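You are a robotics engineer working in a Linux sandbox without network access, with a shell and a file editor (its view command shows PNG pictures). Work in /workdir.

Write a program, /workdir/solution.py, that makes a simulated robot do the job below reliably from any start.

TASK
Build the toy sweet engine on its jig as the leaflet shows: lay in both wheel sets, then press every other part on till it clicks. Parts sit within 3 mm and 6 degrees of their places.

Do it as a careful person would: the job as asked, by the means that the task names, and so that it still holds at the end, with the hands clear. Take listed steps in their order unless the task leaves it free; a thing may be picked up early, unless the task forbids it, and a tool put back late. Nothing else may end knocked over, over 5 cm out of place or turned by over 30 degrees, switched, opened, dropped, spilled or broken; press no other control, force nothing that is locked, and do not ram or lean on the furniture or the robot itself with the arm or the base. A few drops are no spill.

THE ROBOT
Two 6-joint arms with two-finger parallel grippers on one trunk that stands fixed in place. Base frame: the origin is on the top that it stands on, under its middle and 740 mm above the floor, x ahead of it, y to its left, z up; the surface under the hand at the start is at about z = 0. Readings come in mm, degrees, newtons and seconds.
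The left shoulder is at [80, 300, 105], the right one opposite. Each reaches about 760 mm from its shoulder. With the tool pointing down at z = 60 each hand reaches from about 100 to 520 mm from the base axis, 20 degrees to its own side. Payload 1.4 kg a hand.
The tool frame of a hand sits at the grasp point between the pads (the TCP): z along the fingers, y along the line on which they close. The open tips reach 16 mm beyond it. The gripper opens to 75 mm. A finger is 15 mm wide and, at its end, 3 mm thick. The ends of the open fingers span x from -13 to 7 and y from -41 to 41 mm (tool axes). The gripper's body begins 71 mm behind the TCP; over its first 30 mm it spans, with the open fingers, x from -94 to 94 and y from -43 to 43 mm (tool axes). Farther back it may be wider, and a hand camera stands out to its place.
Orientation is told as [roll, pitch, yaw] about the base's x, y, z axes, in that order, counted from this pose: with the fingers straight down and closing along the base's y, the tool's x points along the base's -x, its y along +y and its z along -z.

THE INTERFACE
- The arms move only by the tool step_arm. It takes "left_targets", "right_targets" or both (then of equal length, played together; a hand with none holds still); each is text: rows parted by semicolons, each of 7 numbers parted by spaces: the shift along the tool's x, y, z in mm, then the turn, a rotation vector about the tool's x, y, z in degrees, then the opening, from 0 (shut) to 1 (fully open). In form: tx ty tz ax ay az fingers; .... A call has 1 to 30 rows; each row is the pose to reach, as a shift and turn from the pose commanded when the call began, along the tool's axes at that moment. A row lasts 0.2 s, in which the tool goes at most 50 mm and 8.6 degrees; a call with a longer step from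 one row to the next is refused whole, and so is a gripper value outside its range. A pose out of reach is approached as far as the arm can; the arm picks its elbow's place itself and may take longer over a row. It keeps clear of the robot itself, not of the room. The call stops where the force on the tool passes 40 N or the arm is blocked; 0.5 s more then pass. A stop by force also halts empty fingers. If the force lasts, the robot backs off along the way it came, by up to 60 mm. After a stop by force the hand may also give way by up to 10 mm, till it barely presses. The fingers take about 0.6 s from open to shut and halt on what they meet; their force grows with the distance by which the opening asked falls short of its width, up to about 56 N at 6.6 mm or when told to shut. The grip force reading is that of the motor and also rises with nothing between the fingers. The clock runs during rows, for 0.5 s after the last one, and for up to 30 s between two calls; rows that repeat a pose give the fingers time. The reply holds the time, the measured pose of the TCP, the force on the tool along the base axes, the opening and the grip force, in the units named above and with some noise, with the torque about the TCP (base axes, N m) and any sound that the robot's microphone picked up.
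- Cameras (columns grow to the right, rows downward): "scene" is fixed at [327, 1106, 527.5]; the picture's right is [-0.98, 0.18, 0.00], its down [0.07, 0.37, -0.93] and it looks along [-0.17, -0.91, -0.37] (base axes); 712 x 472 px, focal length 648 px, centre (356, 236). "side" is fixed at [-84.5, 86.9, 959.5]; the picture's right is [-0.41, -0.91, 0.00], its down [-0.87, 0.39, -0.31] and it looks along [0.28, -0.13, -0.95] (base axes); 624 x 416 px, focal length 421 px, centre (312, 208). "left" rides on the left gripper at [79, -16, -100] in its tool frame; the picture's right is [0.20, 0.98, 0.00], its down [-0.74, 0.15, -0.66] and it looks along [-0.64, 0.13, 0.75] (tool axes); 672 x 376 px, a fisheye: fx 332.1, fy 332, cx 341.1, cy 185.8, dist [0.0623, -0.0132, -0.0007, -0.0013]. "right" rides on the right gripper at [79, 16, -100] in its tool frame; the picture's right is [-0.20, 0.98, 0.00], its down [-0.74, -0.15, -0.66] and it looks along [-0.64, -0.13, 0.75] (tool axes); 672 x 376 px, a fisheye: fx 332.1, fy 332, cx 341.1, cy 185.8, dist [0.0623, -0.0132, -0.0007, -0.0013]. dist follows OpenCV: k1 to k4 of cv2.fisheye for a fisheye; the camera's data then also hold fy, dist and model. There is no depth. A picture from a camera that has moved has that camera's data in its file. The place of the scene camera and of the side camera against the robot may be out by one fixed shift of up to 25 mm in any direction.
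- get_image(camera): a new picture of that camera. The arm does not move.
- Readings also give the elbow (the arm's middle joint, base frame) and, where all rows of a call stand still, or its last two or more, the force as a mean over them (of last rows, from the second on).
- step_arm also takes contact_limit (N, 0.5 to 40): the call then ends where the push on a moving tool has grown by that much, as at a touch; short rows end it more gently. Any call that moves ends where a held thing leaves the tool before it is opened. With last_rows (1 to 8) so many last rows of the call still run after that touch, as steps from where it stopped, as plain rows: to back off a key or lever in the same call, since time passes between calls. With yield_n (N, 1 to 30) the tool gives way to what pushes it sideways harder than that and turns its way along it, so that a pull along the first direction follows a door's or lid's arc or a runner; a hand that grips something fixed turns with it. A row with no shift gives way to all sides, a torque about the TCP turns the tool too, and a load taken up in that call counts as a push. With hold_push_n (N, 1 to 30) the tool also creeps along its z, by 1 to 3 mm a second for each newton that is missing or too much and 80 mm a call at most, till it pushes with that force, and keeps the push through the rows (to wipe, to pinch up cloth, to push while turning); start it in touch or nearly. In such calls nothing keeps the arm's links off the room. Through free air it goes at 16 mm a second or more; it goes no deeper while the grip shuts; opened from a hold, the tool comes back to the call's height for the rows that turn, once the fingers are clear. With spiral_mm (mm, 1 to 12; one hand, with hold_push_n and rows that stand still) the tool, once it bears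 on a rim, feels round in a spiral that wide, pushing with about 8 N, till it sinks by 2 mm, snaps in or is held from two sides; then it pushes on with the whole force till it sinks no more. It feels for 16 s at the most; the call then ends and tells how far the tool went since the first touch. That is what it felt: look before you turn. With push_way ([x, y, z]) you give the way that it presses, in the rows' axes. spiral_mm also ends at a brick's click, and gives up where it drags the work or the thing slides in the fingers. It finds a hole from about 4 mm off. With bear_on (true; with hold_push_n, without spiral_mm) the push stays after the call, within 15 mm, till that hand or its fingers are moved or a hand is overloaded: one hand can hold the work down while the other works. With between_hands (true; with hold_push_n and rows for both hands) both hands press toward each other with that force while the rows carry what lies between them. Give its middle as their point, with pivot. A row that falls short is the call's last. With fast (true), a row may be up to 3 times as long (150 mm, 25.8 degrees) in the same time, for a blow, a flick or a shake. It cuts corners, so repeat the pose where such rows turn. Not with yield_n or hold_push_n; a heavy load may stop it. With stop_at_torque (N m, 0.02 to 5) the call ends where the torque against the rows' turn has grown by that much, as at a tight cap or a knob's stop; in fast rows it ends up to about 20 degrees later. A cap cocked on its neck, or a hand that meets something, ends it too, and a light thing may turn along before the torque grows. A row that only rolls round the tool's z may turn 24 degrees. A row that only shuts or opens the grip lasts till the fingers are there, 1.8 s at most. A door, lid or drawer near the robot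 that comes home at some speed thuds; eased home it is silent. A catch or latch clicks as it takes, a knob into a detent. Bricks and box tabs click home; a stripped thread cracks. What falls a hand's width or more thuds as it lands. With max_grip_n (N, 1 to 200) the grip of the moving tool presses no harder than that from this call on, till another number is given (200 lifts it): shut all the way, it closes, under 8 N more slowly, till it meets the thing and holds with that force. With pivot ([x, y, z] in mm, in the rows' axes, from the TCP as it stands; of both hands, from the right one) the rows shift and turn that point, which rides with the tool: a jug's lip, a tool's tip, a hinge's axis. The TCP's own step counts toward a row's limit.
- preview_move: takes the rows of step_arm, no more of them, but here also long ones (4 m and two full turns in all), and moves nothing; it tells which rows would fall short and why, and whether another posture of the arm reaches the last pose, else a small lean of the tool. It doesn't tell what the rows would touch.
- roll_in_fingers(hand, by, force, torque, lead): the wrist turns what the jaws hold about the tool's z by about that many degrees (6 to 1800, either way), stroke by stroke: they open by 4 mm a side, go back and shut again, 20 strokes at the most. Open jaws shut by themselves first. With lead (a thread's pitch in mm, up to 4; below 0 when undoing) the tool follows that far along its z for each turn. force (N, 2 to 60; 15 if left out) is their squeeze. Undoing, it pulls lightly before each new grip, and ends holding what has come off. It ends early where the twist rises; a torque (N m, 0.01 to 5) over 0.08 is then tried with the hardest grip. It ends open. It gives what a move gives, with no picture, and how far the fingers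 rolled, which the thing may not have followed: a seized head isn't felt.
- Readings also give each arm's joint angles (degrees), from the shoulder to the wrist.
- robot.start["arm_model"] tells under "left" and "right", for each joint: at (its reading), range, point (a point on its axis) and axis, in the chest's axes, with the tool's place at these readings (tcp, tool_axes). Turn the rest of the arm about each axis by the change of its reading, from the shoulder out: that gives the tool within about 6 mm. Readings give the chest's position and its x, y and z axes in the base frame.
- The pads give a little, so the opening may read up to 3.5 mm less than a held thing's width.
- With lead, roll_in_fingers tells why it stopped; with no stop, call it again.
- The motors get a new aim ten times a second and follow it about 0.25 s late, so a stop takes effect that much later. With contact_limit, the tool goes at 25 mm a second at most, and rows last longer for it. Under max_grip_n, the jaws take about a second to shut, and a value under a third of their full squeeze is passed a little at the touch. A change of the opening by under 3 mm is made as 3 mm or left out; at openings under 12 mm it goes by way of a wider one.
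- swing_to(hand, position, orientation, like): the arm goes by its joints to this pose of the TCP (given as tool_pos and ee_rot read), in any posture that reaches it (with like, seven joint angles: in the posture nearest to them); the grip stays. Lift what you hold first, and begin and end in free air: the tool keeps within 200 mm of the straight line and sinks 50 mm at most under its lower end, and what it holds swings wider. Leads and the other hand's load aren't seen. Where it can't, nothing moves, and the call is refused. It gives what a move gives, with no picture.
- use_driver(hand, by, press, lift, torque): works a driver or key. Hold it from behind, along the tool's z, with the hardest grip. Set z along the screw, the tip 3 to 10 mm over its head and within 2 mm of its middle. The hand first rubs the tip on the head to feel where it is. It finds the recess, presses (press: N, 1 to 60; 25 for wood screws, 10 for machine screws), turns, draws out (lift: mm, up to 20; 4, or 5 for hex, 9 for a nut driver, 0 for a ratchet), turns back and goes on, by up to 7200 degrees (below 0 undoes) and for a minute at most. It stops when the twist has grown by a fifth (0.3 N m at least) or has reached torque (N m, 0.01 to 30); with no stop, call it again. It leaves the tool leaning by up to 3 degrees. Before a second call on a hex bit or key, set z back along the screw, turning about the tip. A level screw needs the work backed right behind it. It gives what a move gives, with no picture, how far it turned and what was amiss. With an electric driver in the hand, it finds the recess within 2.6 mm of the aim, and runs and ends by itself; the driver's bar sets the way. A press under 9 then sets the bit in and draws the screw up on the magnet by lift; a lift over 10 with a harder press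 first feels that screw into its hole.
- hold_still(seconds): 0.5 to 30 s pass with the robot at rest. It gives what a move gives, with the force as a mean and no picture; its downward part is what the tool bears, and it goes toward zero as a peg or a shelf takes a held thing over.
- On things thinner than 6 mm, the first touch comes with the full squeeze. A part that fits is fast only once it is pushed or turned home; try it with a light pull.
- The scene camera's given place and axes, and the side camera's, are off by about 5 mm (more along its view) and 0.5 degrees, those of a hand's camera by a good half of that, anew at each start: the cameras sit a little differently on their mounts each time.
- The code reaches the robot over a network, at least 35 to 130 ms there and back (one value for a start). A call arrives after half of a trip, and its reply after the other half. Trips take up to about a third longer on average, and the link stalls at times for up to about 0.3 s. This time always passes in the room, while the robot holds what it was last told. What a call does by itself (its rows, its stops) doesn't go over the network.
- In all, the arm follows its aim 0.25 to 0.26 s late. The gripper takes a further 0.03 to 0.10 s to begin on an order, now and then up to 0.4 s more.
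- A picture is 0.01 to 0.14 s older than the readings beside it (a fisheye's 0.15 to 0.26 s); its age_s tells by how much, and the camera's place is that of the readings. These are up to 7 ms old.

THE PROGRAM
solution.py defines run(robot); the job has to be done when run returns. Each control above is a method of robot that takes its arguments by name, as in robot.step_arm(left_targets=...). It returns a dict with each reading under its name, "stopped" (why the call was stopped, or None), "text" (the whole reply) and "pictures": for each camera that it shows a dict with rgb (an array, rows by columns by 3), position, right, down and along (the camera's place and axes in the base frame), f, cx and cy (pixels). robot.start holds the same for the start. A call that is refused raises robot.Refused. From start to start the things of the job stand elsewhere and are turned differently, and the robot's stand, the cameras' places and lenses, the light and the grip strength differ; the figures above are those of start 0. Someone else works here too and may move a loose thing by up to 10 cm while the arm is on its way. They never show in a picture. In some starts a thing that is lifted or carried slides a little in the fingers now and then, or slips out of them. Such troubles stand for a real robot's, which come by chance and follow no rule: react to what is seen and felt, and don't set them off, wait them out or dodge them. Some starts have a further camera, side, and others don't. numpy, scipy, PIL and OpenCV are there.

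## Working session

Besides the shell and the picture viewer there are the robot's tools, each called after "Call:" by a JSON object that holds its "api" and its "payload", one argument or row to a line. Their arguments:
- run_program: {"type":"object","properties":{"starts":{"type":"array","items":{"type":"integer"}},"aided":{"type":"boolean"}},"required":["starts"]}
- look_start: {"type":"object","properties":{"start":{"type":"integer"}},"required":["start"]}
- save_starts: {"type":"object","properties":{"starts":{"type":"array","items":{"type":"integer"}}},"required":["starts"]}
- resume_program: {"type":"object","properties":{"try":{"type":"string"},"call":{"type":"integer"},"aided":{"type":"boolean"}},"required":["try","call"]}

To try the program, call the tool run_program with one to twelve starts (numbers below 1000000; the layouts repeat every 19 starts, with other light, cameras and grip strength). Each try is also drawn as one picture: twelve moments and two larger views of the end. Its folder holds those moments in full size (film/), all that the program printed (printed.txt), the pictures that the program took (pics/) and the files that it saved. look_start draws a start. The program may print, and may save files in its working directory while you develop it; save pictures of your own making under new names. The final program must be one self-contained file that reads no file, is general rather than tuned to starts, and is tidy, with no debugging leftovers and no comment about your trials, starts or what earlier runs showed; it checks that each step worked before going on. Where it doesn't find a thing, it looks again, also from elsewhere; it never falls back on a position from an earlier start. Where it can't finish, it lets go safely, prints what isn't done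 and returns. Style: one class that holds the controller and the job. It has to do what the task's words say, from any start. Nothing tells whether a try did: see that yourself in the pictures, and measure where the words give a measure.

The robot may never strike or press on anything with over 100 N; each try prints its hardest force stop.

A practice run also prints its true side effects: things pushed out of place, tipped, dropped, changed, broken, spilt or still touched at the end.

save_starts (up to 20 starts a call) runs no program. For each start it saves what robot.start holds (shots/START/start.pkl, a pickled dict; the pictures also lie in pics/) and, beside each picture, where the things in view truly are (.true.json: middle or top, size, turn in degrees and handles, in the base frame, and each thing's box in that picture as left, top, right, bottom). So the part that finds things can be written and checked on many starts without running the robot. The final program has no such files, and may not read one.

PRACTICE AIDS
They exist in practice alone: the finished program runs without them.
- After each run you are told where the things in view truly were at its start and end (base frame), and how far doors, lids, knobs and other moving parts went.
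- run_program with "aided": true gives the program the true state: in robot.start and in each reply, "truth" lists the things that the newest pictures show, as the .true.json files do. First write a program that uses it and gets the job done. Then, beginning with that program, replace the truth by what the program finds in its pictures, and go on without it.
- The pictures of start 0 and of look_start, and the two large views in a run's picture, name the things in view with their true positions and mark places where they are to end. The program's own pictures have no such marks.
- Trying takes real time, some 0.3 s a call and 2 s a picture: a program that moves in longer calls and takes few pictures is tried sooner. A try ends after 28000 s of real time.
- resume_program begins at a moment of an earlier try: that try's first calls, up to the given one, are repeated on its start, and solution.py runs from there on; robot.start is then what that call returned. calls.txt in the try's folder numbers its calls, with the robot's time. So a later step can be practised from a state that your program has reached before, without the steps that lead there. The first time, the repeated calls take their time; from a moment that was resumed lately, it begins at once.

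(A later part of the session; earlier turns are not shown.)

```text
start 6: the program ran to its end; ended at 1055 s after 802 calls; force stops 0; side effects: none; picture: runs/020_start6/film.png
truly, at the start (base frame, mm): wheel set middle [337.0, 123.0, 14.0], turned -107.0 degrees; wheel set middle [246.0, 221.0, 14.0], turned -86.0 degrees; engine deck middle [379.0, 13.0, 8.0], turned -72.0 degrees; sweet-filled boiler middle [265.0, -194.0, 15.0], turned 21.0 degrees; engine cab middle [266.0, -113.0, 16.0], turned 180.0 degrees; cab roof middle [109.0, 26.0, 7.0], turned 131.0 degrees; coal bunker middle [389.0, -285.0, 11.0], turned -78.0 degrees; engine chimney middle [122.0, -174.0, 9.0], turned -112.0 degrees; steam dome middle [408.0, 183.0, 8.0], turned -125.0 degrees; hopper lid middle [396.0, 343.0, 15.0], turned -85.0 degrees; straw magazine middle [255.0, 290.0, 32.0], turned 5.0 degrees; filling nozzle middle [372.0, 456.0, 20.0], turned -85.0 degrees; spill pan middle [258.0, 365.0, 9.0], turned 5.0 degrees; filling nozzle middle [326.0, 452.0, 20.0], turned -85.0 degrees; filling nozzle middle [280.0, 448.0, 20.0], turned -85.0 degrees; nozzle drying block middle [280.0, 448.0, 12.0], turned 5.0 degrees
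truly, at the end (base frame, mm): wheel set middle [232.0, 57.0, 21.0], turned -85.0 degrees; wheel set middle [238.0, -23.0, 21.0], turned -85.0 degrees; engine deck middle [235.0, 16.0, 36.0], turned -85.0 degrees; sweet-filled boiler middle [232.0, 47.0, 60.0], turned -85.0 degrees; engine cab middle [237.0, -8.0, 63.0], turned -85.0 degrees; cab roof middle [237.0, -8.0, 90.0], turned 95.0 degrees; coal bunker middle [239.0, -39.0, 51.0], turned -85.0 degrees; engine chimney middle [231.0, 68.0, 90.0], turned -105.0 degrees; steam dome middle [233.0, 36.0, 86.0], turned 64.0 degrees; straw magazine middle [255.0, 290.0, 32.0], turned 5.0 degrees; filling nozzle middle [235.0, 443.0, 20.0], turned -85.0 degrees; filling nozzle middle [280.0, 448.0, 20.0], turned -85.0 degrees; filling nozzle middle [189.0, 439.0, 20.0], turned -85.0 degrees; spill pan middle [258.0, 365.0, 9.0], turned 5.0 degrees; filling nozzle middle [326.0, 452.0, 20.0], turned -85.0 degrees; nozzle drying block middle [280.0, 448.0, 12.0], turned 5.0 degrees
                                                                                                                                                                                                                                                                                                                                                                                                                                                                                                                                                                                                                                                                                                                                                                                                                                                                                                                                                                                                                                                                                                                                                                                                                                                                                                                                                                                                     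                                                                                                                                                                                                                                                                                                                                                                                                                                                                                                                                                                                                                                                                                                                                                                                                                                                                                                                                                                                                                                                     
[]
calls 802 pictures 224 real 1182s cpu 141s
NOTES ['#359 cab: it does not go home', '#629 chimney: it lies otherwise than planned'] []

start 8: the program ran to its end; ended at 911 s after 699 calls; force stops 0; side effects: none; picture: runs/020_start8/film.png
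truly, at the start (base frame, mm): wheel set middle [230.0, 135.0, 14.0], turned -69.0 degrees; wheel set middle [361.0, 44.0, 14.0], turned -76.0 degrees; engine deck middle [108.0, -52.0, 8.0], turned 109.0 degrees; sweet-filled boiler middle [334.0, -243.0, 15.0], turned 7.0 degrees; engine cab middle [151.0, 122.0, 16.0], turned -172.0 degrees; cab roof middle [391.0, -357.0, 7.0], turned 131.0 degrees; coal bunker middle [337.0, -121.0, 11.0], turned -133.0 degrees; engine chimney middle [232.0, -245.0, 9.0], turned 121.0 degrees; steam dome middle [121.0, -168.0, 8.0], turned -65.0 degrees; hopper lid middle [414.0, 257.0, 15.0], turned -88.0 degrees; filling nozzle middle [396.0, 371.0, 20.0], turned -88.0 degrees; filling nozzle middle [350.0, 370.0, 20.0], turned -88.0 degrees; filling nozzle middle [304.0, 368.0, 20.0], turned -88.0 degrees; nozzle drying block middle [304.0, 368.0, 12.0], turned 2.0 degrees; spill pan middle [277.0, 287.0, 9.0], turned 2.0 degrees; straw magazine middle [270.0, 211.0, 32.0], turned 2.0 degrees
truly, at the end (base frame, mm): wheel set middle [239.0, -100.0, 21.0], turned -87.0 degrees; wheel set middle [235.0, -20.0, 21.0], turned -88.0 degrees; engine deck middle [237.0, -60.0, 36.0], turned -88.0 degrees; sweet-filled boiler middle [235.0, -29.0, 60.0], turned -89.0 degrees; engine cab middle [238.0, -85.0, 63.0], turned -87.0 degrees; cab roof middle [238.0, -85.0, 90.0], turned -87.0 degrees; coal bunker middle [239.0, -116.0, 51.0], turned -89.0 degrees; engine chimney middle [235.0, -8.0, 90.0], turned 44.0 degrees; steam dome middle [236.0, -40.0, 86.0], turned 111.0 degrees; filling nozzle middle [258.0, 366.0, 20.0], turned -88.0 degrees; filling nozzle middle [212.0, 364.0, 20.0], turned -88.0 degrees; filling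 nozzle middle [304.0, 368.0, 20.0], turned -88.0 degrees; filling nozzle middle [350.0, 370.0, 20.0], turned -88.0 degrees; nozzle drying block middle [304.0, 368.0, 12.0], turned 2.0 degrees; spill pan middle [277.0, 287.0, 9.0], turned 2.0 degrees; filling nozzle middle [396.0, 371.0, 20.0], turned -88.0 degrees
1]] stic [0.37 0.19 0.14 0.17 0.23 0.3 ]
                                                                                                                                                                                                                                                                                                                                                                                                                                                                                                                                                                                                                                                                                                                                                                                                                                                                                                                                                                                                                                                                                                                                                                                                                                                                                                                                                                                                                                                                                                                                                                                                                                                                                                                                                                                                                                                                                                                                                                                                                                                                                                                          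                                                                                                                                                                                                                                                                                                                                                                      
[]
calls 699 pictures 194 real 1010s cpu 126s
NOTES [] []

start 10: the program ran to its end; ended at 1016 s after 769 calls; force stops 0; side effects: none; picture: runs/020_start10/film.png
truly, at the start (base frame, mm): wheel set middle [339.0, 29.0, 14.0], turned -75.0 degrees; wheel set middle [315.0, 151.0, 14.0], turned -68.0 degrees; engine deck middle [123.0, -108.0, 8.0], turned -115.0 degrees; sweet-filled boiler middle [332.0, -126.0, 15.0], turned -178.0 degrees; engine cab middle [254.0, -176.0, 16.0], turned 52.0 degrees; cab roof middle [231.0, -377.0, 7.0], turned -119.0 degrees; coal bunker middle [408.0, -144.0, 11.0], turned 94.0 degrees; engine chimney middle [375.0, -52.0, 9.0], turned 116.0 degrees; steam dome middle [399.0, 206.0, 8.0], turned -153.0 degrees; hopper lid middle [399.0, 320.0, 15.0], turned -83.0 degrees; filling nozzle middle [372.0, 432.0, 20.0], turned -83.0 degrees; straw magazine middle [260.0, 262.0, 32.0], turned 7.0 degrees; filling nozzle middle [326.0, 426.0, 20.0], turned -83.0 degrees; spill pan middle [261.0, 338.0, 9.0], turned 7.0 degrees; filling nozzle middle [281.0, 421.0, 20.0], turned -83.0 degrees; nozzle drying block middle [281.0, 421.0, 12.0], turned 7.0 degrees
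truly, at the end (base frame, mm): wheel set middle [244.0, 28.0, 21.0], turned -83.0 degrees; wheel set middle [254.0, -51.0, 21.0], turned -83.0 degrees; engine deck middle [249.0, -12.0, 36.0], turned -84.0 degrees; sweet-filled boiler middle [246.0, 19.0, 60.0], turned -83.0 degrees; engine cab middle [252.0, -37.0, 63.0], turned -83.0 degrees; cab roof middle [252.0, -37.0, 90.0], turned -83.0 degrees; coal bunker middle [255.0, -68.0, 51.0], turned 96.0 degrees; engine chimney middle [243.0, 40.0, 90.0], turned 125.0 degrees; steam dome middle [247.0, 8.0, 86.0], turned -141.0 degrees; straw magazine middle [260.0, 262.0, 32.0], turned 7.0 degrees; filling nozzle middle [326.0, 426.0, 20.0], turned -83.0 degrees; spill pan middle [261.0, 338.0, 9.0], turned 7.0 degrees; nozzle drying block middle [281.0, 421.0, 12.0], turned 7.0 degrees; hopper lid middle [399.0, 320.0, 15.0], turned -83.0 degrees; engine chassis middle [248.0, -5.0, 24.0], turned -83.0 degrees
                                                                                                                                                                                                                                                                                                                                                                                                                                                                                                                                                                                                                                                                                                                                                                                                                                                                                                                                                                                                                                                                                                                                                                                                                                                                                                                                                                                                                                                                         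                                                                                                                                                                                                                                                                                                                                                                                                                                                                                                                                                                                                                                                                                                                                                                                                    
[]
calls 769 pictures 203 real 1095s cpu 124s
NOTES ['#375 bunker: there is no room to set it down', '#413 bunker: there is no room to set it down', '#452 bunker: there is no room to set it down', '#668 dome: it is not where it was', '#670 find dome', '#684 dome: it is not where it was', '#686 find dome'] []

start 12: the program ran to its end; ended at 1883 s after 1191 calls; force stops 0; side effects: none; picture: runs/020_start12/film.png
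truly, at the start (base frame, mm): wheel set middle [189.0, 221.0, 14.0], turned -83.0 degrees; wheel set middle [371.0, 170.0, 14.0], turned -63.0 degrees; engine deck middle [326.0, -51.0, 8.0], turned -65.0 degrees; sweet-filled boiler middle [133.0, -54.0, 15.0], turned 152.0 degrees; engine cab middle [183.0, -193.0, 16.0], turned -163.0 degrees; cab roof middle [84.0, -141.0, 7.0], turned -146.0 degrees; coal bunker middle [178.0, 166.0, 11.0], turned -16.0 degrees; engine chimney middle [302.0, 176.0, 9.0], turned 11.0 degrees; steam dome middle [372.0, 92.0, 8.0], turned -88.0 degrees; straw magazine middle [331.0, 285.0, 32.0], turned -11.0 degrees; spill pan middle [355.0, 357.0, 9.0], turned -11.0 degrees; hopper lid middle [481.0, 297.0, 15.0], turned -101.0 degrees; filling nozzle middle [445.0, 421.0, 20.0], turned -101.0 degrees; filling nozzle middle [400.0, 430.0, 20.0], turned -101.0 degrees; nozzle drying block middle [400.0, 430.0, 12.0], turned -11.0 degrees; filling nozzle middle [355.0, 438.0, 20.0], turned -101.0 degrees
truly, at the end (base frame, mm): wheel set middle [245.0, 68.0, 25.0], turned -105.0 degrees; wheel set middle [227.0, -10.0, 25.0], turned -106.0 degrees; engine deck middle [238.0, 28.0, 39.0], turned -102.0 degrees; sweet-filled boiler middle [251.0, 57.0, 62.0], turned -102.0 degrees; engine cab middle [240.0, 2.0, 66.0], turned 79.0 degrees; cab roof middle [247.0, 1.0, 91.0], turned -101.0 degrees; coal bunker middle [230.0, -27.0, 53.0], turned -102.0 degrees; engine chimney middle [263.0, 76.0, 92.0], turned 33.0 degrees; steam dome middle [372.0, 92.0, 8.0], turned -88.0 degrees; filling nozzle middle [310.0, 447.0, 20.0], turned -101.0 degrees; straw magazine middle [331.0, 285.0, 32.0], turned -11.0 degrees; filling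 nozzle middle [355.0, 438.0, 20.0], turned -101.0 degrees; spill pan middle [355.0, 357.0, 9.0], turned -11.0 degrees; filling nozzle middle [400.0, 430.0, 20.0], turned -101.0 degrees; nozzle drying block middle [400.0, 430.0, 12.0], turned -11.0 degrees; hopper lid middle [481.0, 297.0, 15.0], turned -101.0 degrees
                                                                                                                                                                                                                                                                                                                                                                                                                                                                                                                                                                                                                                                                                                                                                                                                                                                                                                                                                                                                                                                                                                                                                                                                                                                                                                                                                                                                                                                                                                                                                                                                                                                                                                                                                                                                                                                                                                                                                                                                                                                                                                                                                                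                                
['chimney', 'dome']
calls 1191 pictures 332 real 1765s cpu 326s
NOTES ['#596 TILT', '#605 chimney: it has not stayed on its seat', '#606 find chimney', '#687 room chimney', '#708 find chimney', '#798 room chimney', '#820 find chimney', '#909 room chimney', '#931 find chimney', '#938 room chimney', '#957 room chimney', '#978 find chimney', '#985 room chimney', '#1005 room chimney'] []

start 14: the program ran to its end; ended at 1154 s after 860 calls; force stops 0; side effects: none; picture: runs/020_start14/film.png
truly, at the start (base frame, mm): wheel set middle [127.0, 163.0, 14.0], turned -85.0 degrees; wheel set middle [266.0, 196.0, 14.0], turned -72.0 degrees; engine deck middle [353.0, 52.0, 8.0], turned 85.0 degrees; sweet-filled boiler middle [110.0, -7.0, 15.0], turned -52.0 degrees; engine cab middle [241.0, -324.0, 16.0], turned 164.0 degrees; cab roof middle [244.0, -229.0, 7.0], turned 102.0 degrees; coal bunker middle [51.0, -128.0, 11.0], turned -11.0 degrees; engine chimney middle [130.0, -165.0, 9.0], turned 2.0 degrees; steam dome middle [369.0, 189.0, 8.0], turned 144.0 degrees; hopper lid middle [418.0, 318.0, 15.0], turned -90.0 degrees; straw magazine middle [273.0, 278.0, 32.0], turned 0.0 degrees; filling nozzle middle [405.0, 433.0, 20.0], turned -90.0 degrees; spill pan middle [283.0, 353.0, 9.0], turned 0.0 degrees; filling nozzle middle [359.0, 433.0, 20.0], turned -90.0 degrees; filling nozzle middle [313.0, 433.0, 20.0], turned -90.0 degrees; nozzle drying block middle [313.0, 433.0, 12.0], turned 0.0 degrees
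truly, at the end (base frame, mm): wheel set middle [228.0, 48.0, 21.0], turned -89.0 degrees; wheel set middle [230.0, -32.0, 21.0], turned -90.0 degrees; engine deck middle [229.0, 8.0, 36.0], turned -89.0 degrees; sweet-filled boiler middle [229.0, 39.0, 60.0], turned -88.0 degrees; engine cab middle [229.0, -17.0, 63.0], turned -89.0 degrees; cab roof middle [229.0, -17.0, 90.0], turned 91.0 degrees; coal bunker middle [230.0, -48.0, 51.0], turned -89.0 degrees; engine chimney middle [228.0, 60.0, 90.0], turned -121.0 degrees; steam dome middle [229.0, 28.0, 86.0], turned 87.0 degrees; straw magazine middle [273.0, 278.0, 32.0], turned 0.0 degrees; spill pan middle [283.0, 353.0, 9.0], turned 0.0 degrees; nozzle drying block middle [313.0, 433.0, 12.0], turned 0.0 degrees; hopper lid middle [418.0, 318.0, 15.0], turned -90.0 degrees; leaflet middle [543.0, -95.0, 133.0], turned -84.0 degrees; engine chassis middle [229.0, 15.0, 24.0], turned -90.0 degrees
                                                                                                                                                                                                                                                                                                                                                                                                                                                                                                                                                                                                                                                                                                                                                                                                                                                                                                                                                                                                                                                                                                                                                                                                                                                                                                                                                                                                                                                                                 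                                                                                                                                                                                                                                                                                                                                                                                                                                                                                                                                                                                                                                                                                                                                                                                   
[]
calls 860 pictures 229 real 1257s cpu 173s
NOTES ['#495 bunker: it is not where it was', '#497 find bunker', '#512 bunker: it is not where it was', '#514 find bunker', '#522 bunker: it is not where it was', '#524 find bunker', '#686 chimney: the way there is barred', '#757 dome: it lies otherwise than planned'] []
```

```bash
cd /workdir && cp -r src tmp/src_v3
grep -v '^  look' runs/020_start0/printed.txt | sed -n 14,45p | cut -c1-230; echo ......; awk '/checkpoint advance roof/{c++} c==1||c==2' runs/020_start5/printed.txt | grep -v '^  look' | cut -c1-230 | head -30; echo .....;  grep -B8 -A2 'MISHAP #686' runs/020_start14/printed.txt | cut -c1-230
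```

```text
    right {'offset': [0.08, 0.36, 0.06, -0.52, -0.88, 1.3], 'flex': [0.0, 0.05, 0.03, 0.05, 0.93, 0.49], 'play': [0.17, -0.0, 0.0, 0.08, 0.13, 0.38], 'stand': [-0.92, -3.49, -0.2, 0.35, -1.1, 0.0], 'camera': [-3.87, 2.15, -3.51, -
      fric [[0.35, 0.24, 0.44, 0.6, 0.77, 0.87], [0.16, 0.18, 0.15, 0.09, 0.19, 0.16], [0.0, -0.05, -0.02, -0.03, -0.01, -0.0], [0.03, 0.07, -0.03, -0.05, 0.08, 0.03]] stic [0.15 0.15 0.15 0.15 0.15 0.15]
== checkpoint advance front wheels call 80 real 191s
  PLAN front wheels face 0 0.7s ('left', 'w', 28, 'tilt 15', 'pick tilt 15', 'to face', 0, array([350., 160.,  14.]), 'cost 6.8')
   #81 preview: left hand would fall short: row 13, 14, 15, 16, 17, 18 (row 13: the arm would meet the robot's body; short by 8.0 mm and 0.0 degrees; no clear posture reaches t
   #82 preview: left hand would fall short: row 13, 14, 15, 16, 17, 18 (row 13: the arm would meet the robot's body; short by 8.0 mm and 0.0 degrees; no clear posture reaches t
  PLAN front wheels face 0 0.6s ('left', 'w', 49, 'tilt 25', 'pick tilt 25', 'to face', 0, array([350., 160.,  14.]), 'cost 6.9')
   #83 preview: left hand would fall short: row 16, 18, 19, 20 (row 16: the arm would meet the robot's body; short by 8.0 mm and 0.0 degrees; no clear posture reaches the last 
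   #84 preview: left hand would fall short: row 16, 17, 18, 19, 20 (row 16: the arm would meet the robot's body; short by 8.0 mm and 0.0 degrees; no clear posture reaches the l
  PLAN front wheels face 0 0.7s ('left', 'w', 28, 'tilt 30', 'pick tilt 30', 'to face', 0, array([350., 160.,  14.]), 'cost 7.4')
   #85 preview: left hand would fall short: row 15, 16, 17, 18, 19, 20 (row 15: the arm would meet the robot's body; short by 15.0 mm and 0.0 degrees; no clear posture reaches 
   #86 preview: left hand would fall short: row 15, 16, 17, 18, 19, 20 (row 15: the arm would meet the robot's body; short by 15.0 mm and 0.0 degrees; no clear posture reaches 
  PLAN front wheels face 0 0.7s ('right', 'w', 28, 'tilt 30', 'pick tilt 30', 'to face', 0, array([ 280., -120.,   14.]), 'cost 7.7')
   #91 preview: right hand would fall short: row 17 (row 17: the arm would meet the other arm; short by 3.0 mm and 0.0 degrees; another posture of the arm reaches the last pose
   #92 preview: right hand would fall short: row 17 (row 17: the arm would meet the other arm; short by 3.0 mm and 0.0 degrees; another posture of the arm reaches the last pose
   #93 preview: right hand would fall short: row 17 (row 17: the arm would meet the other arm; short by 3.0 mm and 0.0 degrees; another posture of the arm reaches the last pose
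   MISHAP #93 front wheels: the way there is barred
      TRUE wheel set [170.0, 264.0, 14.0] -50.0 11
      TRUE wheel set [294.0, 253.0, 14.0] -99.0 11
front wheels: the way there is barred
== checkpoint advance front wheels call 94 real 202s
  PLAN front wheels face 0 0.7s ('left', 'w', 28, 'tilt 30', 'pick tilt 30', 'to face', 0, array([ 130., -130.,   14.]), 'cost 8.4')
   #95 preview: left hand would fall short: row 15, 16, 17, 18, 19, 20 (row 15: the arm would meet the robot's body; short by 16.0 mm and 0.0 degrees; no clear posture reaches 
   #96 preview: left hand would fall short: row 15, 16, 17, 18, 19, 20 (row 15: the arm would meet the robot's body; short by 16.0 mm and 0.0 degrees; no clear posture reaches 
  PLAN front wheels face 0 0.7s ('left', 'w', 28, 'tilt 30', 'pick tilt 30', 'to face', 0, array([350., 160.,  14.]), 'cost 8.5')
   #97 preview: left hand would fall short: row 15, 16, 17, 18, 19, 20 (row 15: the arm would meet the robot's body; short by 9.0 mm and 0.0 degrees; no clear posture reaches t
   #98 preview: left hand would fall short: row 15, 16, 17, 18, 19, 20 (row 15: the arm would meet the robot's body; short by 9.0 mm and 0.0 degrees; no clear posture reaches t
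  PLAN front wheels face 0 0.6s ('left', 'w', 28, 'tilt 30', 'pick tilt 30', 'to face', 0, array([370., 200.,  14.]), 'cost 8.7')
   #99 preview: left hand would fall short: row 9, 10, 11, 12, 13 (row 9: the arm would meet the robot's body; short by 24.0 mm and 0.0 degrees; another posture of the arm reac
   #100 preview: left hand would fall short: row 9, 10, 11, 12, 13 (row 9: the arm would meet the robot's body; short by 24.0 mm and 0.0 degrees; no clear posture reaches the la
  PLAN front wheels face 0 0.6s ('left', 'w', 28, 'tilt 15', 'pick tilt 15', 'to face', 0, array([350., 160.,  14.]), 'cost 9.2')
   #101 preview: left hand would fall short: row 16, 17, 18, 19, 20 (row 16: the arm would meet the robot's body; short by 28.0 mm and 0.0 degrees; no clear posture reaches the 
......
== checkpoint advance roof call 582 real 917s
  PLAN roof face 0 0.1s ('left', 'w', 38, 'tilt 5', 'pick tilt 5', 'to face', None, array([237.,  17.,  83.]), 'cost 1.8')
   #583 preview: left hand would fall short: row 23, 24 (row 23: the arm would meet the robot's body; short by 11.0 mm and 0.0 degrees; no clear posture reaches the last pose fr
   #584 preview: left hand would fall short: row 21, 22, 23, 24 (row 21: the arm would meet the robot's body; short by 5.0 mm and 0.0 degrees; no clear posture reaches the last 
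  PLAN roof face 0 0.2s ('right', 'w', 38, 'tilt 5', 'pick tilt 5', 'to face', None, array([237.,  17.,  83.]), 'cost 2.0')
   #588 preview: right hand would fall short: row 20 (row 20: the arm would meet the robot's body; short by 12.0 mm and 0.0 degrees; no clear posture reaches the last pose from 
  PLAN roof face 0 0.2s ('right', 'w', 38, 'tilt 5', 'pick tilt 5', 'to face', None, array([237.,  17.,  83.]), 'cost 2.0')
   #591 preview: right hand would fall short: row 14 (row 14: the arm would meet the robot's body; short by 4.0 mm and 0.0 degrees; no clear posture reaches the last pose from h
   #592 preview: right hand would fall short: row 14 (row 14: the arm would meet the robot's body; short by 4.0 mm and 0.0 degrees; no clear posture reaches the last pose from h
   #593 preview: right hand would fall short: row 15 (row 15: the arm would meet the robot's body; short by 4.0 mm and 0.0 degrees; no clear posture reaches the last pose from h
   MISHAP #593 roof: the way there is barred
      TRUE cab roof [127.0, -169.0, 7.0] 139.0 0
roof: the way there is barred
== checkpoint advance roof call 594 real 923s
  PLAN roof face 0 0.2s ('left', 'w', 43, 'tilt 5', 'pick tilt 5', 'to face', None, array([237.,  17.,  83.]), 'cost 3.6')
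   #596 preview: left hand would fall short: row 14, 15, 16, 17, 18 (row 14: the arm would meet the other arm; short by 35.0 mm and 4.0 degrees; no clear posture reaches the las
   #597 preview: left hand would fall short: row 14, 15, 16, 17, 18 (row 14: the arm would meet the other arm; short by 35.0 mm and 4.0 degrees; no clear posture reaches the las
  PLAN roof face 0 1.0s ('right', 'w', 38, 'tilt 5', 'pick tilt 5', 'to face', None, array([237.,  17.,  83.]), 'cost 5.0')
   #598 preview: right hand would fall short: row 19, 20 (row 19: the arm would meet the robot's body; short by 4.0 mm and 0.0 degrees; no clear posture reaches the last pose fr
   #599 preview: right hand would fall short: row 20 (row 20: the arm would meet the robot's body; short by 6.0 mm and 0.0 degrees; no clear posture reaches the last pose from h
  PLAN roof face 0 1.0s ('right', 'w', 43, 'tilt 0', 'pick tilt 0', 'to face', None, array([237.,  17.,  83.]), 'cost 6.1')
   #600 preview: right hand would fall short: row 10, 11, 12, 13, 14 (row 10: the arm would meet the robot's body; short by 27.0 mm and 0.0 degrees; no clear posture reaches the
   #601 preview: right hand would fall short: row 10, 11, 12, 13, 14 (row 10: the arm would meet the robot's body; short by 27.0 mm and 0.0 degrees; no clear posture reaches the
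  PLAN roof face 0 1.0s ('right', 'w', 38, 'tilt 5', 'pick tilt 5', 'to face', None, array([237.,  17.,  83.]), 'cost 22.0')
   #602 preview: right hand would fall short: row 11, 13, 14, 15 (row 11: the arm would meet the robot's body; short by 6.0 mm and 0.0 degrees; no clear posture reaches the last
   #603 preview: right hand would fall short: row 11, 13, 14, 15 (row 11: the arm would meet the robot's body; short by 6.0 mm and 0.0 degrees; no clear posture reaches the last
  PLAN roof face 0 1.1s ('left', 'w', 38, 'tilt 5', 'pick tilt 5', 'to face', None, array([237.,  17.,  83.]), 'cost 51.8')
   ROOM roof
   #611 {'right hand out of reach, approached as far as the arm can': "row 12 (row 12: the arm would meet the robot's body; short by 3.0 mm and 5.0 degrees)"}
  PLAN roof face 0 1.1s ('left', 'w', 38, 'tilt 5', 'pick tilt 5', 'to face', None, array([237.,  17.,  83.]), 'cost 51.8')
.....
   #680 preview: right hand would fall short: row 13, 15, 16 (row 13: the arm would meet the robot's body; short by 6.0 mm and 0.0 degrees; no clear posture reaches the last pos
  PLAN chimney face 1 2.7s ('left', 'w', 21, 'tilt 50', 'pick tilt 32', 'to face', 0, array([ 190., -190.,    0.]), 'cost 7.2')
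   #681 preview: left hand would fall short: row 16, 17, 18, 19, 20, 21, 22 (row 16: the arm would meet the other arm; short by 33.0 mm and 7.0 degrees; no clear posture reaches
   #682 preview: left hand would fall short: row 16, 17, 18, 19, 20, 21, 22 (row 16: the arm would meet the other arm; short by 33.0 mm and 7.0 degrees; no clear posture reaches
  PLAN chimney face 1 2.8s ('right', 'w', 21, 'tilt 50', 'pick tilt 32', 'to face', 0, array([ 130., -130.,    0.]), 'cost 7.5')
   #684 preview: right hand would fall short: row 19, 20, 21, 22, 23 (row 19: the arm would meet the robot's body; short by 11.0 mm and 0.0 degrees; no clear posture reaches the
   #685 preview: right hand would fall short: row 19, 20, 21, 22, 23 (row 19: the arm would meet the robot's body; short by 11.0 mm and 0.0 degrees; no clear posture reaches the
   #686 preview: right hand would fall short: row 19, 20, 21, 22, 23 (row 19: the arm would meet the robot's body; short by 9.0 mm and 0.0 degrees; no clear posture reaches the 
   MISHAP #686 chimney: the way there is barred
      TRUE engine chimney [130.0, -165.0, 9.0] 2.0 81
chimney: the way there is barred
```

```bash
cd /workdir && awk '/checkpoint seat chimney/{c++} c==1' runs/020_start12/printed.txt | cut -c1-230 | head -40
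```

```text
== checkpoint seat chimney call 566 real 875s
  look 154 #570 l 0.5s boile:0.53 cab:0.35(0.2) roof:0.78 jig:0.91(0.4) chass:0.65(0.1) deck:0.47(0.2) bunke:0.40(0.1) front:0.16(0.4) rear :0.24(0.3) chimn:0.86 | new []
  look 155 #572 l 0.5s boile:0.50 cab:0.36(0.3) roof:0.80 jig:0.92(0.4) chass:0.60(0.1) deck:0.45(0.2) bunke:0.44(0.1) front:0.23(0.4) rear :0.22(0.3) chimn:0.85 | new []
   settle [ 0.03  1.49 -0.08 -0.66 -0.56  0.03] -> [ 0.01 -0.06 -0.07 -0.53 -0.63 -2.  ] in 2
  look 156 #575 l 0.6s boile:0.49 cab:0.25(0.2) roof:0.76 jig:0.93(0.5) chass:0.62(0.2) deck:0.49(0.3) bunke:0.42(0.1) front:0.20(0.3) rear :0.24(0.3) chimn:0.81 | new []
   settle [-0.83 -0.25 -0.07 -0.61 -0.42 -2.22] -> [ 0.17  0.14 -0.07 -0.51 -0.52 -2.05] in 2
  look 157 #578 l 0.4s boile:0.48 cab:0.26(0.2) roof:0.76 jig:0.94(0.4) chass:0.66(0.2) deck:0.45(0.3) bunke:0.46(0.1) front:0.18(0.3) rear :0.26(0.3) chimn:0.84 | new []
   settle [ 0.08  0.45 -0.07 -0.57 -0.48 -2.02] -> [ 0.54  0.08 -0.07 -0.54 -0.55 -2.43] in 2
  look 158 #581 l 0.4s boile:0.49 cab:0.24(0.2) roof:0.77 jig:0.94(0.5) chass:0.63(0.2) deck:0.45(0.2) bunke:0.43(0.1) front:0.22(0.3) rear :0.23(0.3) chimn:0.82 | new []
   settle [ 0.29  0.07 -0.07 -0.6  -0.43 -2.49] -> [ 0.47  0.17 -0.07 -0.54 -0.51 -2.39] in 2
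  look 159 #584 l 0.4s boile:0.50 cab:0.25(0.2) roof:0.77 jig:0.94(0.5) chass:0.64(0.2) deck:0.46(0.2) bunke:0.45(0.1) front:0.17(0.3) rear :0.22(0.3) chimn:0.82 | new []
   settle [ 0.29  0.09 -0.07 -0.59 -0.43 -2.5 ] -> [ 0.43  0.22 -0.07 -0.55 -0.52 -2.38] in 2
   #586 chimney READY off [ 0.07  0.67 10.37  0.06  0.32  2.36] F [0.1, -0.2, -0.8] gap 19.8 aim-q [ 0.19 -0.02 -0.32 -0.03  0.04  0.09]
   #589 chimney pressed 8 off [ 0.02 -1.    0.56 -0.06 -1.42  2.44] F [1.2, -2.2, 10.9] gap 19.8 aim-q [ 0.09  1.42  2.05 -2.29  0.5   0.01]
   #592 {'heard': 'snap'}
   #592 chimney pressed 35 off [ -8.83 -17.33  -2.09  -4.73   1.51   2.58] F [-1.7, 0.5, 15.7] gap 19.8 aim-q [ 0.08  3.18  2.99 -1.26  4.37  0.01]
   #595 chimney SEATED off [ 0.  0.  0.  0. -0.  0.]
      TRUE engine chimney [244.0, 80.0, 100.0] 34.0 1
      TRUE engine chassis [237.0, 36.0, 24.0] -101.0 0
  look 160 #596 l 0.4s boile:0.06 cab:0.00(0.1) roof:0.00(0.2) jig:0.84(0.5) chass:0.49(0.1) deck:0.04(0.2) bunke:0.00(0.1) front:0.05(0.4) rear :0.09(0.3) chimn:0.13 | new []
  look 161 #599 l 0.4s boile:0.09 cab:0.02(0.2) roof:0.06 jig:0.70(0.5) chass:0.77(0.2) deck:0.08(0.2) bunke:0.00(0.0) front:0.02(0.4) rear :0.06(0.4) chimn:0.07 | new []
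  look 162 #602 l 0.3s boile:0.09 cab:0.11(0.4) roof:0.05 jig:0.87(0.3) chass:0.70(0.2) deck:0.14(0.3) bunke:0.11(0.4) dome:0.60 front:0.06(0.4) rear :0.26(0.4) chimn:0.11 | new []
  look 163 #605 l 0.2s boile:0.07 jig:0.86(0.3) chass:0.61(0.0) deck:0.28(0.1) dome:0.67 front:0.09(0.4) chimn:0.19 | new []
   MISHAP #605 chimney: it has not stayed on its seat
      TRUE engine chimney [262.0, 76.0, 92.0] 34.0 14
chimney: it has not stayed on its seat
== checkpoint advance chimney call 606 real 932s
   FIND chimney
  look 164 #609 l 0.5s boile:0.11 cab:0.12 roof:0.06 jig:0.65 chass:0.56(0.2) deck:0.12(0.4) bunke:0.11(0.4) dome:0.00(0.0) front:0.04(0.5) rear :0.17(0.5) | new []
  look 165 #612 l 0.3s boile:0.05 cab:0.00(0.0) roof:0.26(0.5) jig:0.77(0.2) chass:0.00(0.0) deck:0.01(0.0) dome:0.63 front:0.03(0.4) | new []
  look 166 #616 l 0.4s boile:0.09 cab:0.00(0.3) roof:0.16 jig:0.81(0.5) chass:0.69(0.2) deck:0.11(0.3) bunke:0.00(0.0) dome:0.45 front:0.01(0.4) rear :0.03(0.1) | new []
  look 167 #623 l 0.4s boile:0.00(0.0) cab:0.24(0.1) roof:0.29(0.3) jig:0.78(0.3) chass:0.63(0.0) deck:0.08(0.0) bunke:0.25 dome:0.00(0.0) front:0.09(0.2) rear :0.35(0.3) | new []
  look 168 #626 l 2.3s boile:0.07 cab:0.03(0.1) roof:0.15 jig:0.82(0.4) chass:0.65(0.0) deck:0.07(0.1) bunke:0.18 dome:0.54 front:0.11(0.2) rear :0.29(0.4) chimn:0.65 | new ['chimney']
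  look 169 #629 l 2.5s boile:0.07 cab:0.00(0.0) jig:0.90(0.4) chass:0.66(0.1) deck:0.00(0.1) dome:0.58 front:0.05 chimn:0.00 | new []
  look 170 #633 l 1.8s boile:0.12(0.5) cab:0.00(0.0) roof:0.00(0.0) jig:0.75(0.5) chass:0.69(0.1) deck:0.06(0.1) bunke:0.00(0.0) dome:0.64 front:0.02 rear :0.03(0.1) chimn:0.00 | new []
  look 171 #636 l 3.5s boile:0.16(0.3) cab:0.02(0.1) roof:0.28(0.2) jig:0.78(0.4) chass:0.78(0.2) deck:0.12(0.2) bunke:0.00(0.0) dome:0.67 front:0.04(0.3) rear :0.01(0.3) chimn:0.00 | new ['dome']
  look 172 #639 l 1.4s boile:0.00(0.0) cab:0.00(0.0) roof:0.00(0.0) jig:0.75(0.3) chass:0.82(0.2) deck:0.00(0.0) bunke:0.00(0.0) dome:0.73 front:0.00(0.0) rear :0.00(0.0) chimn:0.00(0.0) | new ['dome']
  look 173 #642 l 0.2s boile:0.00(0.0) dome:0.00(0.0) front:0.00(0.0) chimn:0.00(0.0) | new []
  look 174 #646 l 0.2s  | new []
  look 175 #649 l 0.4s boile:0.07(0.2) jig:0.89(0.3) chass:0.84(0.1) deck:0.25(0.1) front:0.01(0.2) chimn:0.66 | new ['chimney']
```

```bash
cd /workdir && for s in 1 2 5 6; do echo "--- $s"; awk '/checkpoint seat/{buf=""} {buf=buf"\n"$0} /MISHAP.*go home/{print buf; getline; print; getline; print}' runs/020_start$s/printed.txt | grep -v '^$' | sed 's/| new \[\]//; s/jig:[^ ]* //; s/front:[^ ]* //; s/rear :[^ ]* //' | cut -c1-170 | head -32; done
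```

```text
--- 1
== checkpoint seat cab call 367 real 571s
  look 100 #370 l 0.5s chass:0.00(0.0) boile:0.69(0.5) bunke:0.37(0.3) roof:0.64 chimn:0.79 dome:0.00(0.0) deck:0.58(0.1) cab:0.84 
  look 101 #372 l 0.5s chass:0.00(0.0) boile:0.72(0.5) bunke:0.38(0.2) roof:0.64 chimn:0.79 dome:0.00(0.0) deck:0.66(0.1) cab:0.82 
   settle [  4.17  -2.   -24.98   0.97   0.24  -0.16] -> [  4.07   0.25 -23.7    2.47   0.3    0.13] in 2
   #375 SLIDE cab
  look 102 #375 l 0.6s chass:0.00(0.0) boile:0.67(0.4) bunke:0.33(0.2) roof:0.63 chimn:0.85 dome:0.00(0.0) deck:0.46(0.1) cab:0.86 
   settle [  3.8   -0.94 -24.47  -3.59  -1.19  -0.36] -> [  3.53   0.28 -23.88   2.33   1.4   -0.08] in 2
   #378 SLIDE cab
  look 103 #378 l 0.6s chass:0.00(0.0) boile:0.74(0.4) bunke:0.35(0.1) roof:0.50 chimn:0.68 dome:0.00(0.0) deck:0.66(0.0) cab:0.86 
   settle [  4.3   -2.02 -24.76  -3.69   0.24  -0.35] -> [  2.49   3.33 -20.61   0.51  -0.73   0.05] in 2
   #381 SLIDE cab
  look 104 #381 l 0.6s chass:0.00(0.0) boile:0.73(0.3) bunke:0.55(0.1) roof:0.34(0.3) chimn:0.76 dome:0.00(0.0) deck:0.94(0.0) cab:0.86 
   settle [  3.68  -0.25 -22.79  -9.32  -2.57   0.28] -> [-1.03  0.23  0.98 -0.31 -0.78  0.27] in 2
  look 105 #384 l 0.7s chass:0.00(0.0) boile:0.71(0.5) bunke:0.75(0.3) roof:0.46 chimn:0.81 dome:0.00(0.0) deck:0.46(0.0) cab:0.61 
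   settle [-0.59  0.07  1.74 -0.48 -0.9   0.37] -> [-0.48 -0.08  1.57 -0.43 -0.93 -0.15] in 2
   #386 cab READY off [ 0.03  0.2   6.41 -0.7   0.25  0.17] F [-0.1, 1.0, -0.4] gap 31.2 aim-q [ 0.01 -0.36  0.07 -0.45  0.13  0.14]
   #389 cab pressed 8 off [ 0.43 -0.04  5.46 -0.79  0.17  0.15] F [-0.2, 0.6, 12.9] gap 31.2 aim-q [ 0.17  2.63  2.24 -3.19  0.03  0.18]
  look 106 #392 l 0.6s chass:0.00(0.0) boile:0.77(0.4) bunke:0.73(0.3) roof:0.47(0.4) chimn:0.79 dome:0.00(0.0) deck:0.63(0.0) cab:0.73 
  look 107 #394 l 0.5s chass:0.00(0.0) boile:0.73(0.5) bunke:0.83(0.4) roof:0.54(0.5) chimn:0.77 dome:0.00(0.0) deck:0.42(0.0) cab:0.66 
   settle [-1.02  1.4   0.47 -0.46 -0.37  0.04] -> [-0.6   0.12  0.65 -0.61 -0.7  -0.65] in 2
  look 108 #397 l 0.5s chass:0.00(0.0) boile:0.77(0.5) bunke:0.85(0.4) roof:0.52(0.5) chimn:0.82 dome:0.00(0.0) deck:0.40(0.0) cab:0.66 
   settle [ 0.11  0.21  0.74 -0.86 -0.92 -0.57] -> [-0.27  0.13  0.67 -0.83 -0.86 -0.93] in 2
  look 109 #400 l 0.5s chass:0.00(0.0) boile:0.75(0.5) bunke:0.83(0.4) roof:0.48(0.5) chimn:0.86 dome:0.00(0.0) deck:0.75(0.0) cab:0.70 
   settle [ 0.41  0.3   0.53 -1.13 -1.18 -0.9 ] -> [-0.07 -0.07  0.58 -1.14 -0.84 -0.55] in 2
  look 110 #403 l 0.5s chass:0.00(0.0) boile:0.79(0.5) bunke:0.89(0.4) roof:0.52(0.5) chimn:0.83 dome:0.00(0.0) deck:0.40(0.0) cab:0.66 
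   settle [ 0.16  0.18  0.51 -1.47 -1.03 -0.54] -> [ 0.08  0.32  0.62 -1.44 -1.04 -0.74] in 2
  look 111 #406 l 0.5s chass:0.00(0.0) boile:0.75(0.5) bunke:0.92(0.4) roof:0.51(0.5) chimn:0.85 dome:0.00(0.0) deck:0.68(0.0) cab:0.71 
   settle [ 0.28  0.45  0.52 -1.83 -1.24 -0.73] -> [-0.12  0.06  0.55 -1.82 -0.93 -0.54] in 2
   #408 cab READY off [-0.83  0.    7.45 -0.46  1.64  0.55] F [0.5, 0.3, 0.6] gap 31.2 aim-q [ 0.16 -0.07  0.02 -0.21  0.08  0.05]
   #411 cab pressed 8 off [-0.86 -0.39  5.58 -0.62  1.79  0.51] F [-2.1, 2.3, 10.1] gap 31.2 aim-q [ 0.2   2.62  2.34 -3.18  0.03  0.15]
  look 112 #414 l 0.5s chass:0.00(0.0) boile:0.78(0.4) bunke:0.95(0.4) roof:0.44(0.3) chimn:0.85 dome:0.00(0.0) deck:0.51(0.0) cab:0.75 
  look 113 #416 l 0.5s chass:0.00(0.0) boile:0.76(0.5) bunke:0.88(0.4) roof:0.50(0.5) chimn:0.89 dome:0.00(0.0) deck:0.60(0.0) cab:0.67 
--- 2
== checkpoint seat cab call 374 real 603s
  look 106 #378 l 0.5s boile:0.69(0.5) cab:0.84 roof:0.90 dome:0.63(0.4) chass:0.00(0.0) deck:0.73(0.0) bunke:0.67 
  look 107 #380 l 0.5s boile:0.71(0.5) cab:0.75 roof:0.90 dome:0.69(0.5) chass:0.00(0.0) deck:0.57(0.0) bunke:0.70 
   settle [  1.49  -5.86 -26.99   0.04   0.25  -0.55] -> [  0.21  -2.66 -24.3    1.89   1.59   0.05] in 2
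   #383 SLIDE cab
  look 108 #383 l 0.7s boile:0.67(0.4) cab:0.84 roof:0.93 dome:0.53(0.3) chass:0.00(0.0) deck:0.55(0.0) bunke:0.68 
   settle [  1.61  -5.49 -25.75  -7.7    0.61  -0.56] -> [  2.2   -5.38 -26.95   3.08   2.27  -0.34] in 2
   #386 SLIDE cab
  look 109 #386 l 0.6s boile:0.67(0.4) cab:0.84 roof:0.91(0.2) dome:0.00(0.0) chass:0.00(0.0) deck:0.87(0.1) bunke:0.79(0.4) 
   settle [  1.89  -6.51 -27.94  -2.51   2.41  -0.65] -> [  1.59   3.7  -19.72   2.     0.29  -0.41] in 2
   #389 SLIDE cab
  look 110 #389 l 0.6s boile:0.68(0.3) cab:0.60 roof:0.00(0.0) dome:0.00(0.0) chass:0.00(0.0) deck:0.72(0.0) bunke:0.77(0.2) 
   settle [  1.11   1.45 -19.8   -0.43   0.52  -0.41] -> [  0.45   3.7  -18.18   1.56   0.15  -0.32] in 2
  look 111 #392 l 0.4s boile:0.65(0.3) cab:0.52 roof:0.00(0.0) dome:0.00(0.0) chass:0.00(0.0) deck:0.74(0.0) bunke:0.84(0.1) 
   settle [  0.74   3.31 -18.07   1.63  -0.07  -0.35] -> [ -0.89   5.3  -16.43   0.95  -1.48   0.62] in 2
   MISHAP #394 cab: it does not go home
      TRUE engine cab [228.0, 0.0, 96.0] 91.0 16
  look 112 #405 l 0.9s boile:0.59(0.3) cab:0.79 roof:0.82 dome:0.59 chass:0.54(0.1) deck:0.82(0.4) bunke:0.00(0.0) chimn:0.83 | new ['cab']
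== checkpoint seat bunker call 567 real 870s
  look 155 #570 l 0.5s cab:0.70 roof:0.91 dome:0.00(0.0) chass:0.00(0.0) deck:0.00(0.0) bunke:0.66 
   #572 SLIDE bunker
  look 156 #572 l 0.6s cab:0.75 roof:0.91 dome:0.00(0.0) chass:0.00(0.0) deck:0.46(0.0) bunke:0.70 
   settle [  3.38  -7.26 -34.34  -2.77  -0.19  -0.5 ] -> [  2.77  -6.26 -33.81  -0.52   0.87  -0.99] in 2
  look 157 #575 l 0.4s cab:0.71 roof:0.92 dome:0.00(0.0) chass:0.00(0.0) deck:0.76(0.0) bunke:0.69 
   settle [  3.19  -6.35 -34.34  -1.37   0.6   -0.86] -> [  2.28  -4.75 -34.07   0.69   1.71  -0.42] in 2
   #578 SLIDE bunker
  look 158 #578 l 0.6s cab:0.71 roof:0.91 dome:0.00(0.0) chass:0.00(0.0) deck:0.51(0.0) bunke:0.76 
   settle [  2.82  -6.79 -34.75  -3.92   1.58  -0.11] -> [  3.24  -4.78 -33.96   0.05  -0.03  -0.54] in 2
   #581 SLIDE bunker
  look 159 #581 l 0.6s cab:0.77 roof:0.91 dome:0.00(0.0) chass:0.00(0.0) deck:0.33(0.0) bunke:0.75 
   settle [  2.91  -6.79 -34.5   -3.98  -0.13  -0.64] -> [ 2.13  2.43  0.02  0.31 -1.17  0.57] in 2
  look 160 #584 l 0.5s boile:0.65(0.2) cab:0.77 roof:0.93 dome:0.00(0.0) chass:0.00(0.0) deck:0.67(0.0) bunke:0.06(0.2) 
--- 5
== checkpoint seat cab call 348 real 558s
   #351 SLIDE cab
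  look 99 #351 l 0.7s boile:0.70 cab:0.85 roof:0.88 chimn:0.82 chass:0.00(0.0) deck:0.71(0.0) bunke:0.86 
  look 100 #353 l 0.5s boile:0.75 cab:0.82 roof:0.78 chimn:0.82 chass:0.00(0.0) deck:0.76(0.0) bunke:0.83 
   settle [  2.22  -4.03 -25.67   0.34   1.23   0.04] -> [  1.85  -3.06 -24.68   1.71   2.08  -0.95] in 2
   #356 SLIDE cab
  look 101 #356 l 0.8s boile:0.70(0.5) cab:0.84 roof:0.84 chimn:0.83 chass:0.00(0.0) deck:0.68(0.0) bunke:0.86 
   settle [  1.92  -3.8  -25.16  -2.19   2.02  -1.12] -> [  1.05  -1.56 -22.99  -0.61   1.4   -0.28] in 2
   #359 SLIDE cab
  look 102 #359 l 0.7s boile:0.72(0.5) cab:0.84 roof:0.85 chimn:0.84 chass:0.00(0.0) deck:0.96(0.0) bunke:0.85 
   settle [  1.99  -2.74 -24.17  -5.62   1.45  -0.15] -> [  2.24   0.2  -22.41  -0.09   0.11  -0.6 ] in 2
   #362 SLIDE cab
  look 103 #362 l 0.7s boile:0.72(0.4) cab:0.85 roof:0.90 chimn:0.72(0.3) chass:0.00(0.0) deck:0.80(0.0) bunke:0.86 
   settle [  1.23  -2.39 -24.03  -6.65   0.19  -1.12] -> [  0.6    2.38 -19.3   -0.32   0.38  -0.31] in 2
   #365 SLIDE cab
  look 104 #365 l 0.7s boile:0.71(0.3) cab:0.81 roof:0.88 chimn:0.00(0.0) chass:0.00(0.0) deck:0.93(0.0) bunke:0.86 
   settle [  1.32  -0.6  -21.91  -9.59   0.75   0.07] -> [-0.2   8.   -8.91 -0.65 -1.28  0.3 ] in 2
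   MISHAP #367 cab: it does not go home
      TRUE engine cab [236.0, 15.0, 96.0] -91.0 11
   settle [-0.06 -2.78  3.57 -0.92 -0.86 -0.32] -> [-1.    0.14  0.59 -0.43 -0.27 -0.24] in 2
== checkpoint seat bunker call 505 real 786s
  look 140 #508 l 0.4s cab:0.70 roof:0.88 chimn:0.75(0.5) chass:0.00(0.0) deck:0.00(0.0) bunke:0.69 
  look 141 #510 l 0.4s cab:0.72 roof:0.89 chimn:0.75(0.5) chass:0.00(0.0) deck:0.00(0.0) bunke:0.68 
   settle [  5.2   -3.8  -35.4    0.7    0.19   0.01] -> [  5.27  -3.02 -35.99   3.06   0.83   0.13] in 2
  look 142 #513 l 0.5s cab:0.72 roof:0.89 chimn:0.79 chass:0.00(0.0) deck:0.00(0.0) bunke:0.69 
   settle [  4.84  -3.28 -36.18   2.93   0.88   0.06] -> [  4.16  -3.67 -34.83  -0.25  -0.81  -0.25] in 2
  look 143 #516 l 0.4s cab:0.74 roof:0.87 chimn:0.81 chass:0.00(0.0) deck:0.00(0.0) bunke:0.70 
   settle [  4.23  -3.93 -35.07  -0.33  -0.87  -0.25] -> [  4.44  -4.01 -35.26   1.2   -0.28  -0.34] in 2
  look 144 #519 l 0.4s cab:0.78 roof:0.90 chimn:0.81 chass:0.00(0.0) deck:0.00(0.0) bunke:0.69 
   settle [  4.25  -3.81 -35.65   1.28  -0.37  -0.25] -> [  3.69  -3.79 -35.19   0.65  -0.71  -0.29] in 2
  look 145 #522 l 0.4s cab:0.78 roof:0.88 chimn:0.81 chass:0.00(0.0) deck:0.00(0.0) bunke:0.69 
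   settle [  3.8   -4.02 -35.34   0.67  -0.74  -0.29] -> [  4.14  -3.66 -35.92   2.63  -0.21  -0.35] in 2
--- 6
== checkpoint seat cab call 339 real 545s
  look 100 #343 l 0.4s boile:0.73(0.5) cab:0.84 bunke:0.00(0.0) chimn:0.83 chass:0.00(0.0) deck:0.95(0.0) 
   #345 SLIDE cab
  look 101 #345 l 0.6s boile:0.75(0.4) cab:0.87 bunke:0.00(0.0) chimn:0.89 chass:0.00(0.0) deck:0.96(0.0) 
   settle [  2.98  -0.97 -21.9  -10.7   -0.05   0.21] -> [  1.72   5.37 -14.79   2.44   0.66   0.03] in 2
  look 102 #348 l 0.4s boile:0.62(0.3) cab:0.48 bunke:0.00(0.0) chimn:0.91 chass:0.00(0.0) deck:0.45(0.0) 
   settle [  1.68   5.57 -14.97   2.45   0.55  -0.05] -> [  0.29   8.72 -10.99   1.82  -0.77   0.05] in 2
  look 103 #351 l 0.4s boile:0.68(0.3) cab:0.53 bunke:0.00(0.0) chimn:0.90 chass:0.00(0.0) deck:0.44(0.0) 
   settle [  0.76   7.82 -11.01   1.5   -0.89   0.17] -> [  0.58   7.99 -10.09   1.51  -0.85   0.06] in 2
  look 104 #354 l 0.3s boile:0.67(0.3) cab:0.52 bunke:0.00(0.0) chimn:0.89 chass:0.00(0.0) deck:0.43(0.0) 
   settle [  0.53   8.15 -10.25   1.59  -0.88   0.05] -> [-2.03  8.14 -1.13  1.13 -0.45  0.66] in 2
  look 105 #357 l 0.4s boile:0.66(0.3) cab:0.50 bunke:0.00(0.0) chimn:0.87 chass:0.00(0.0) deck:0.71(0.0) 
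   settle [-2.41  8.26 -0.96  1.11 -0.48  0.78] -> [-2.32  8.39 -1.21  1.23 -0.5   0.4 ] in 2
   MISHAP #359 cab: it does not go home
      TRUE engine cab [239.0, -14.0, 82.0] 95.0 25
   settle [ 0.07  0.27 -4.34 -0.26 -0.37  0.06] -> [-2.17  1.54 -0.76  0.13  0.23  0.34] in 2
```

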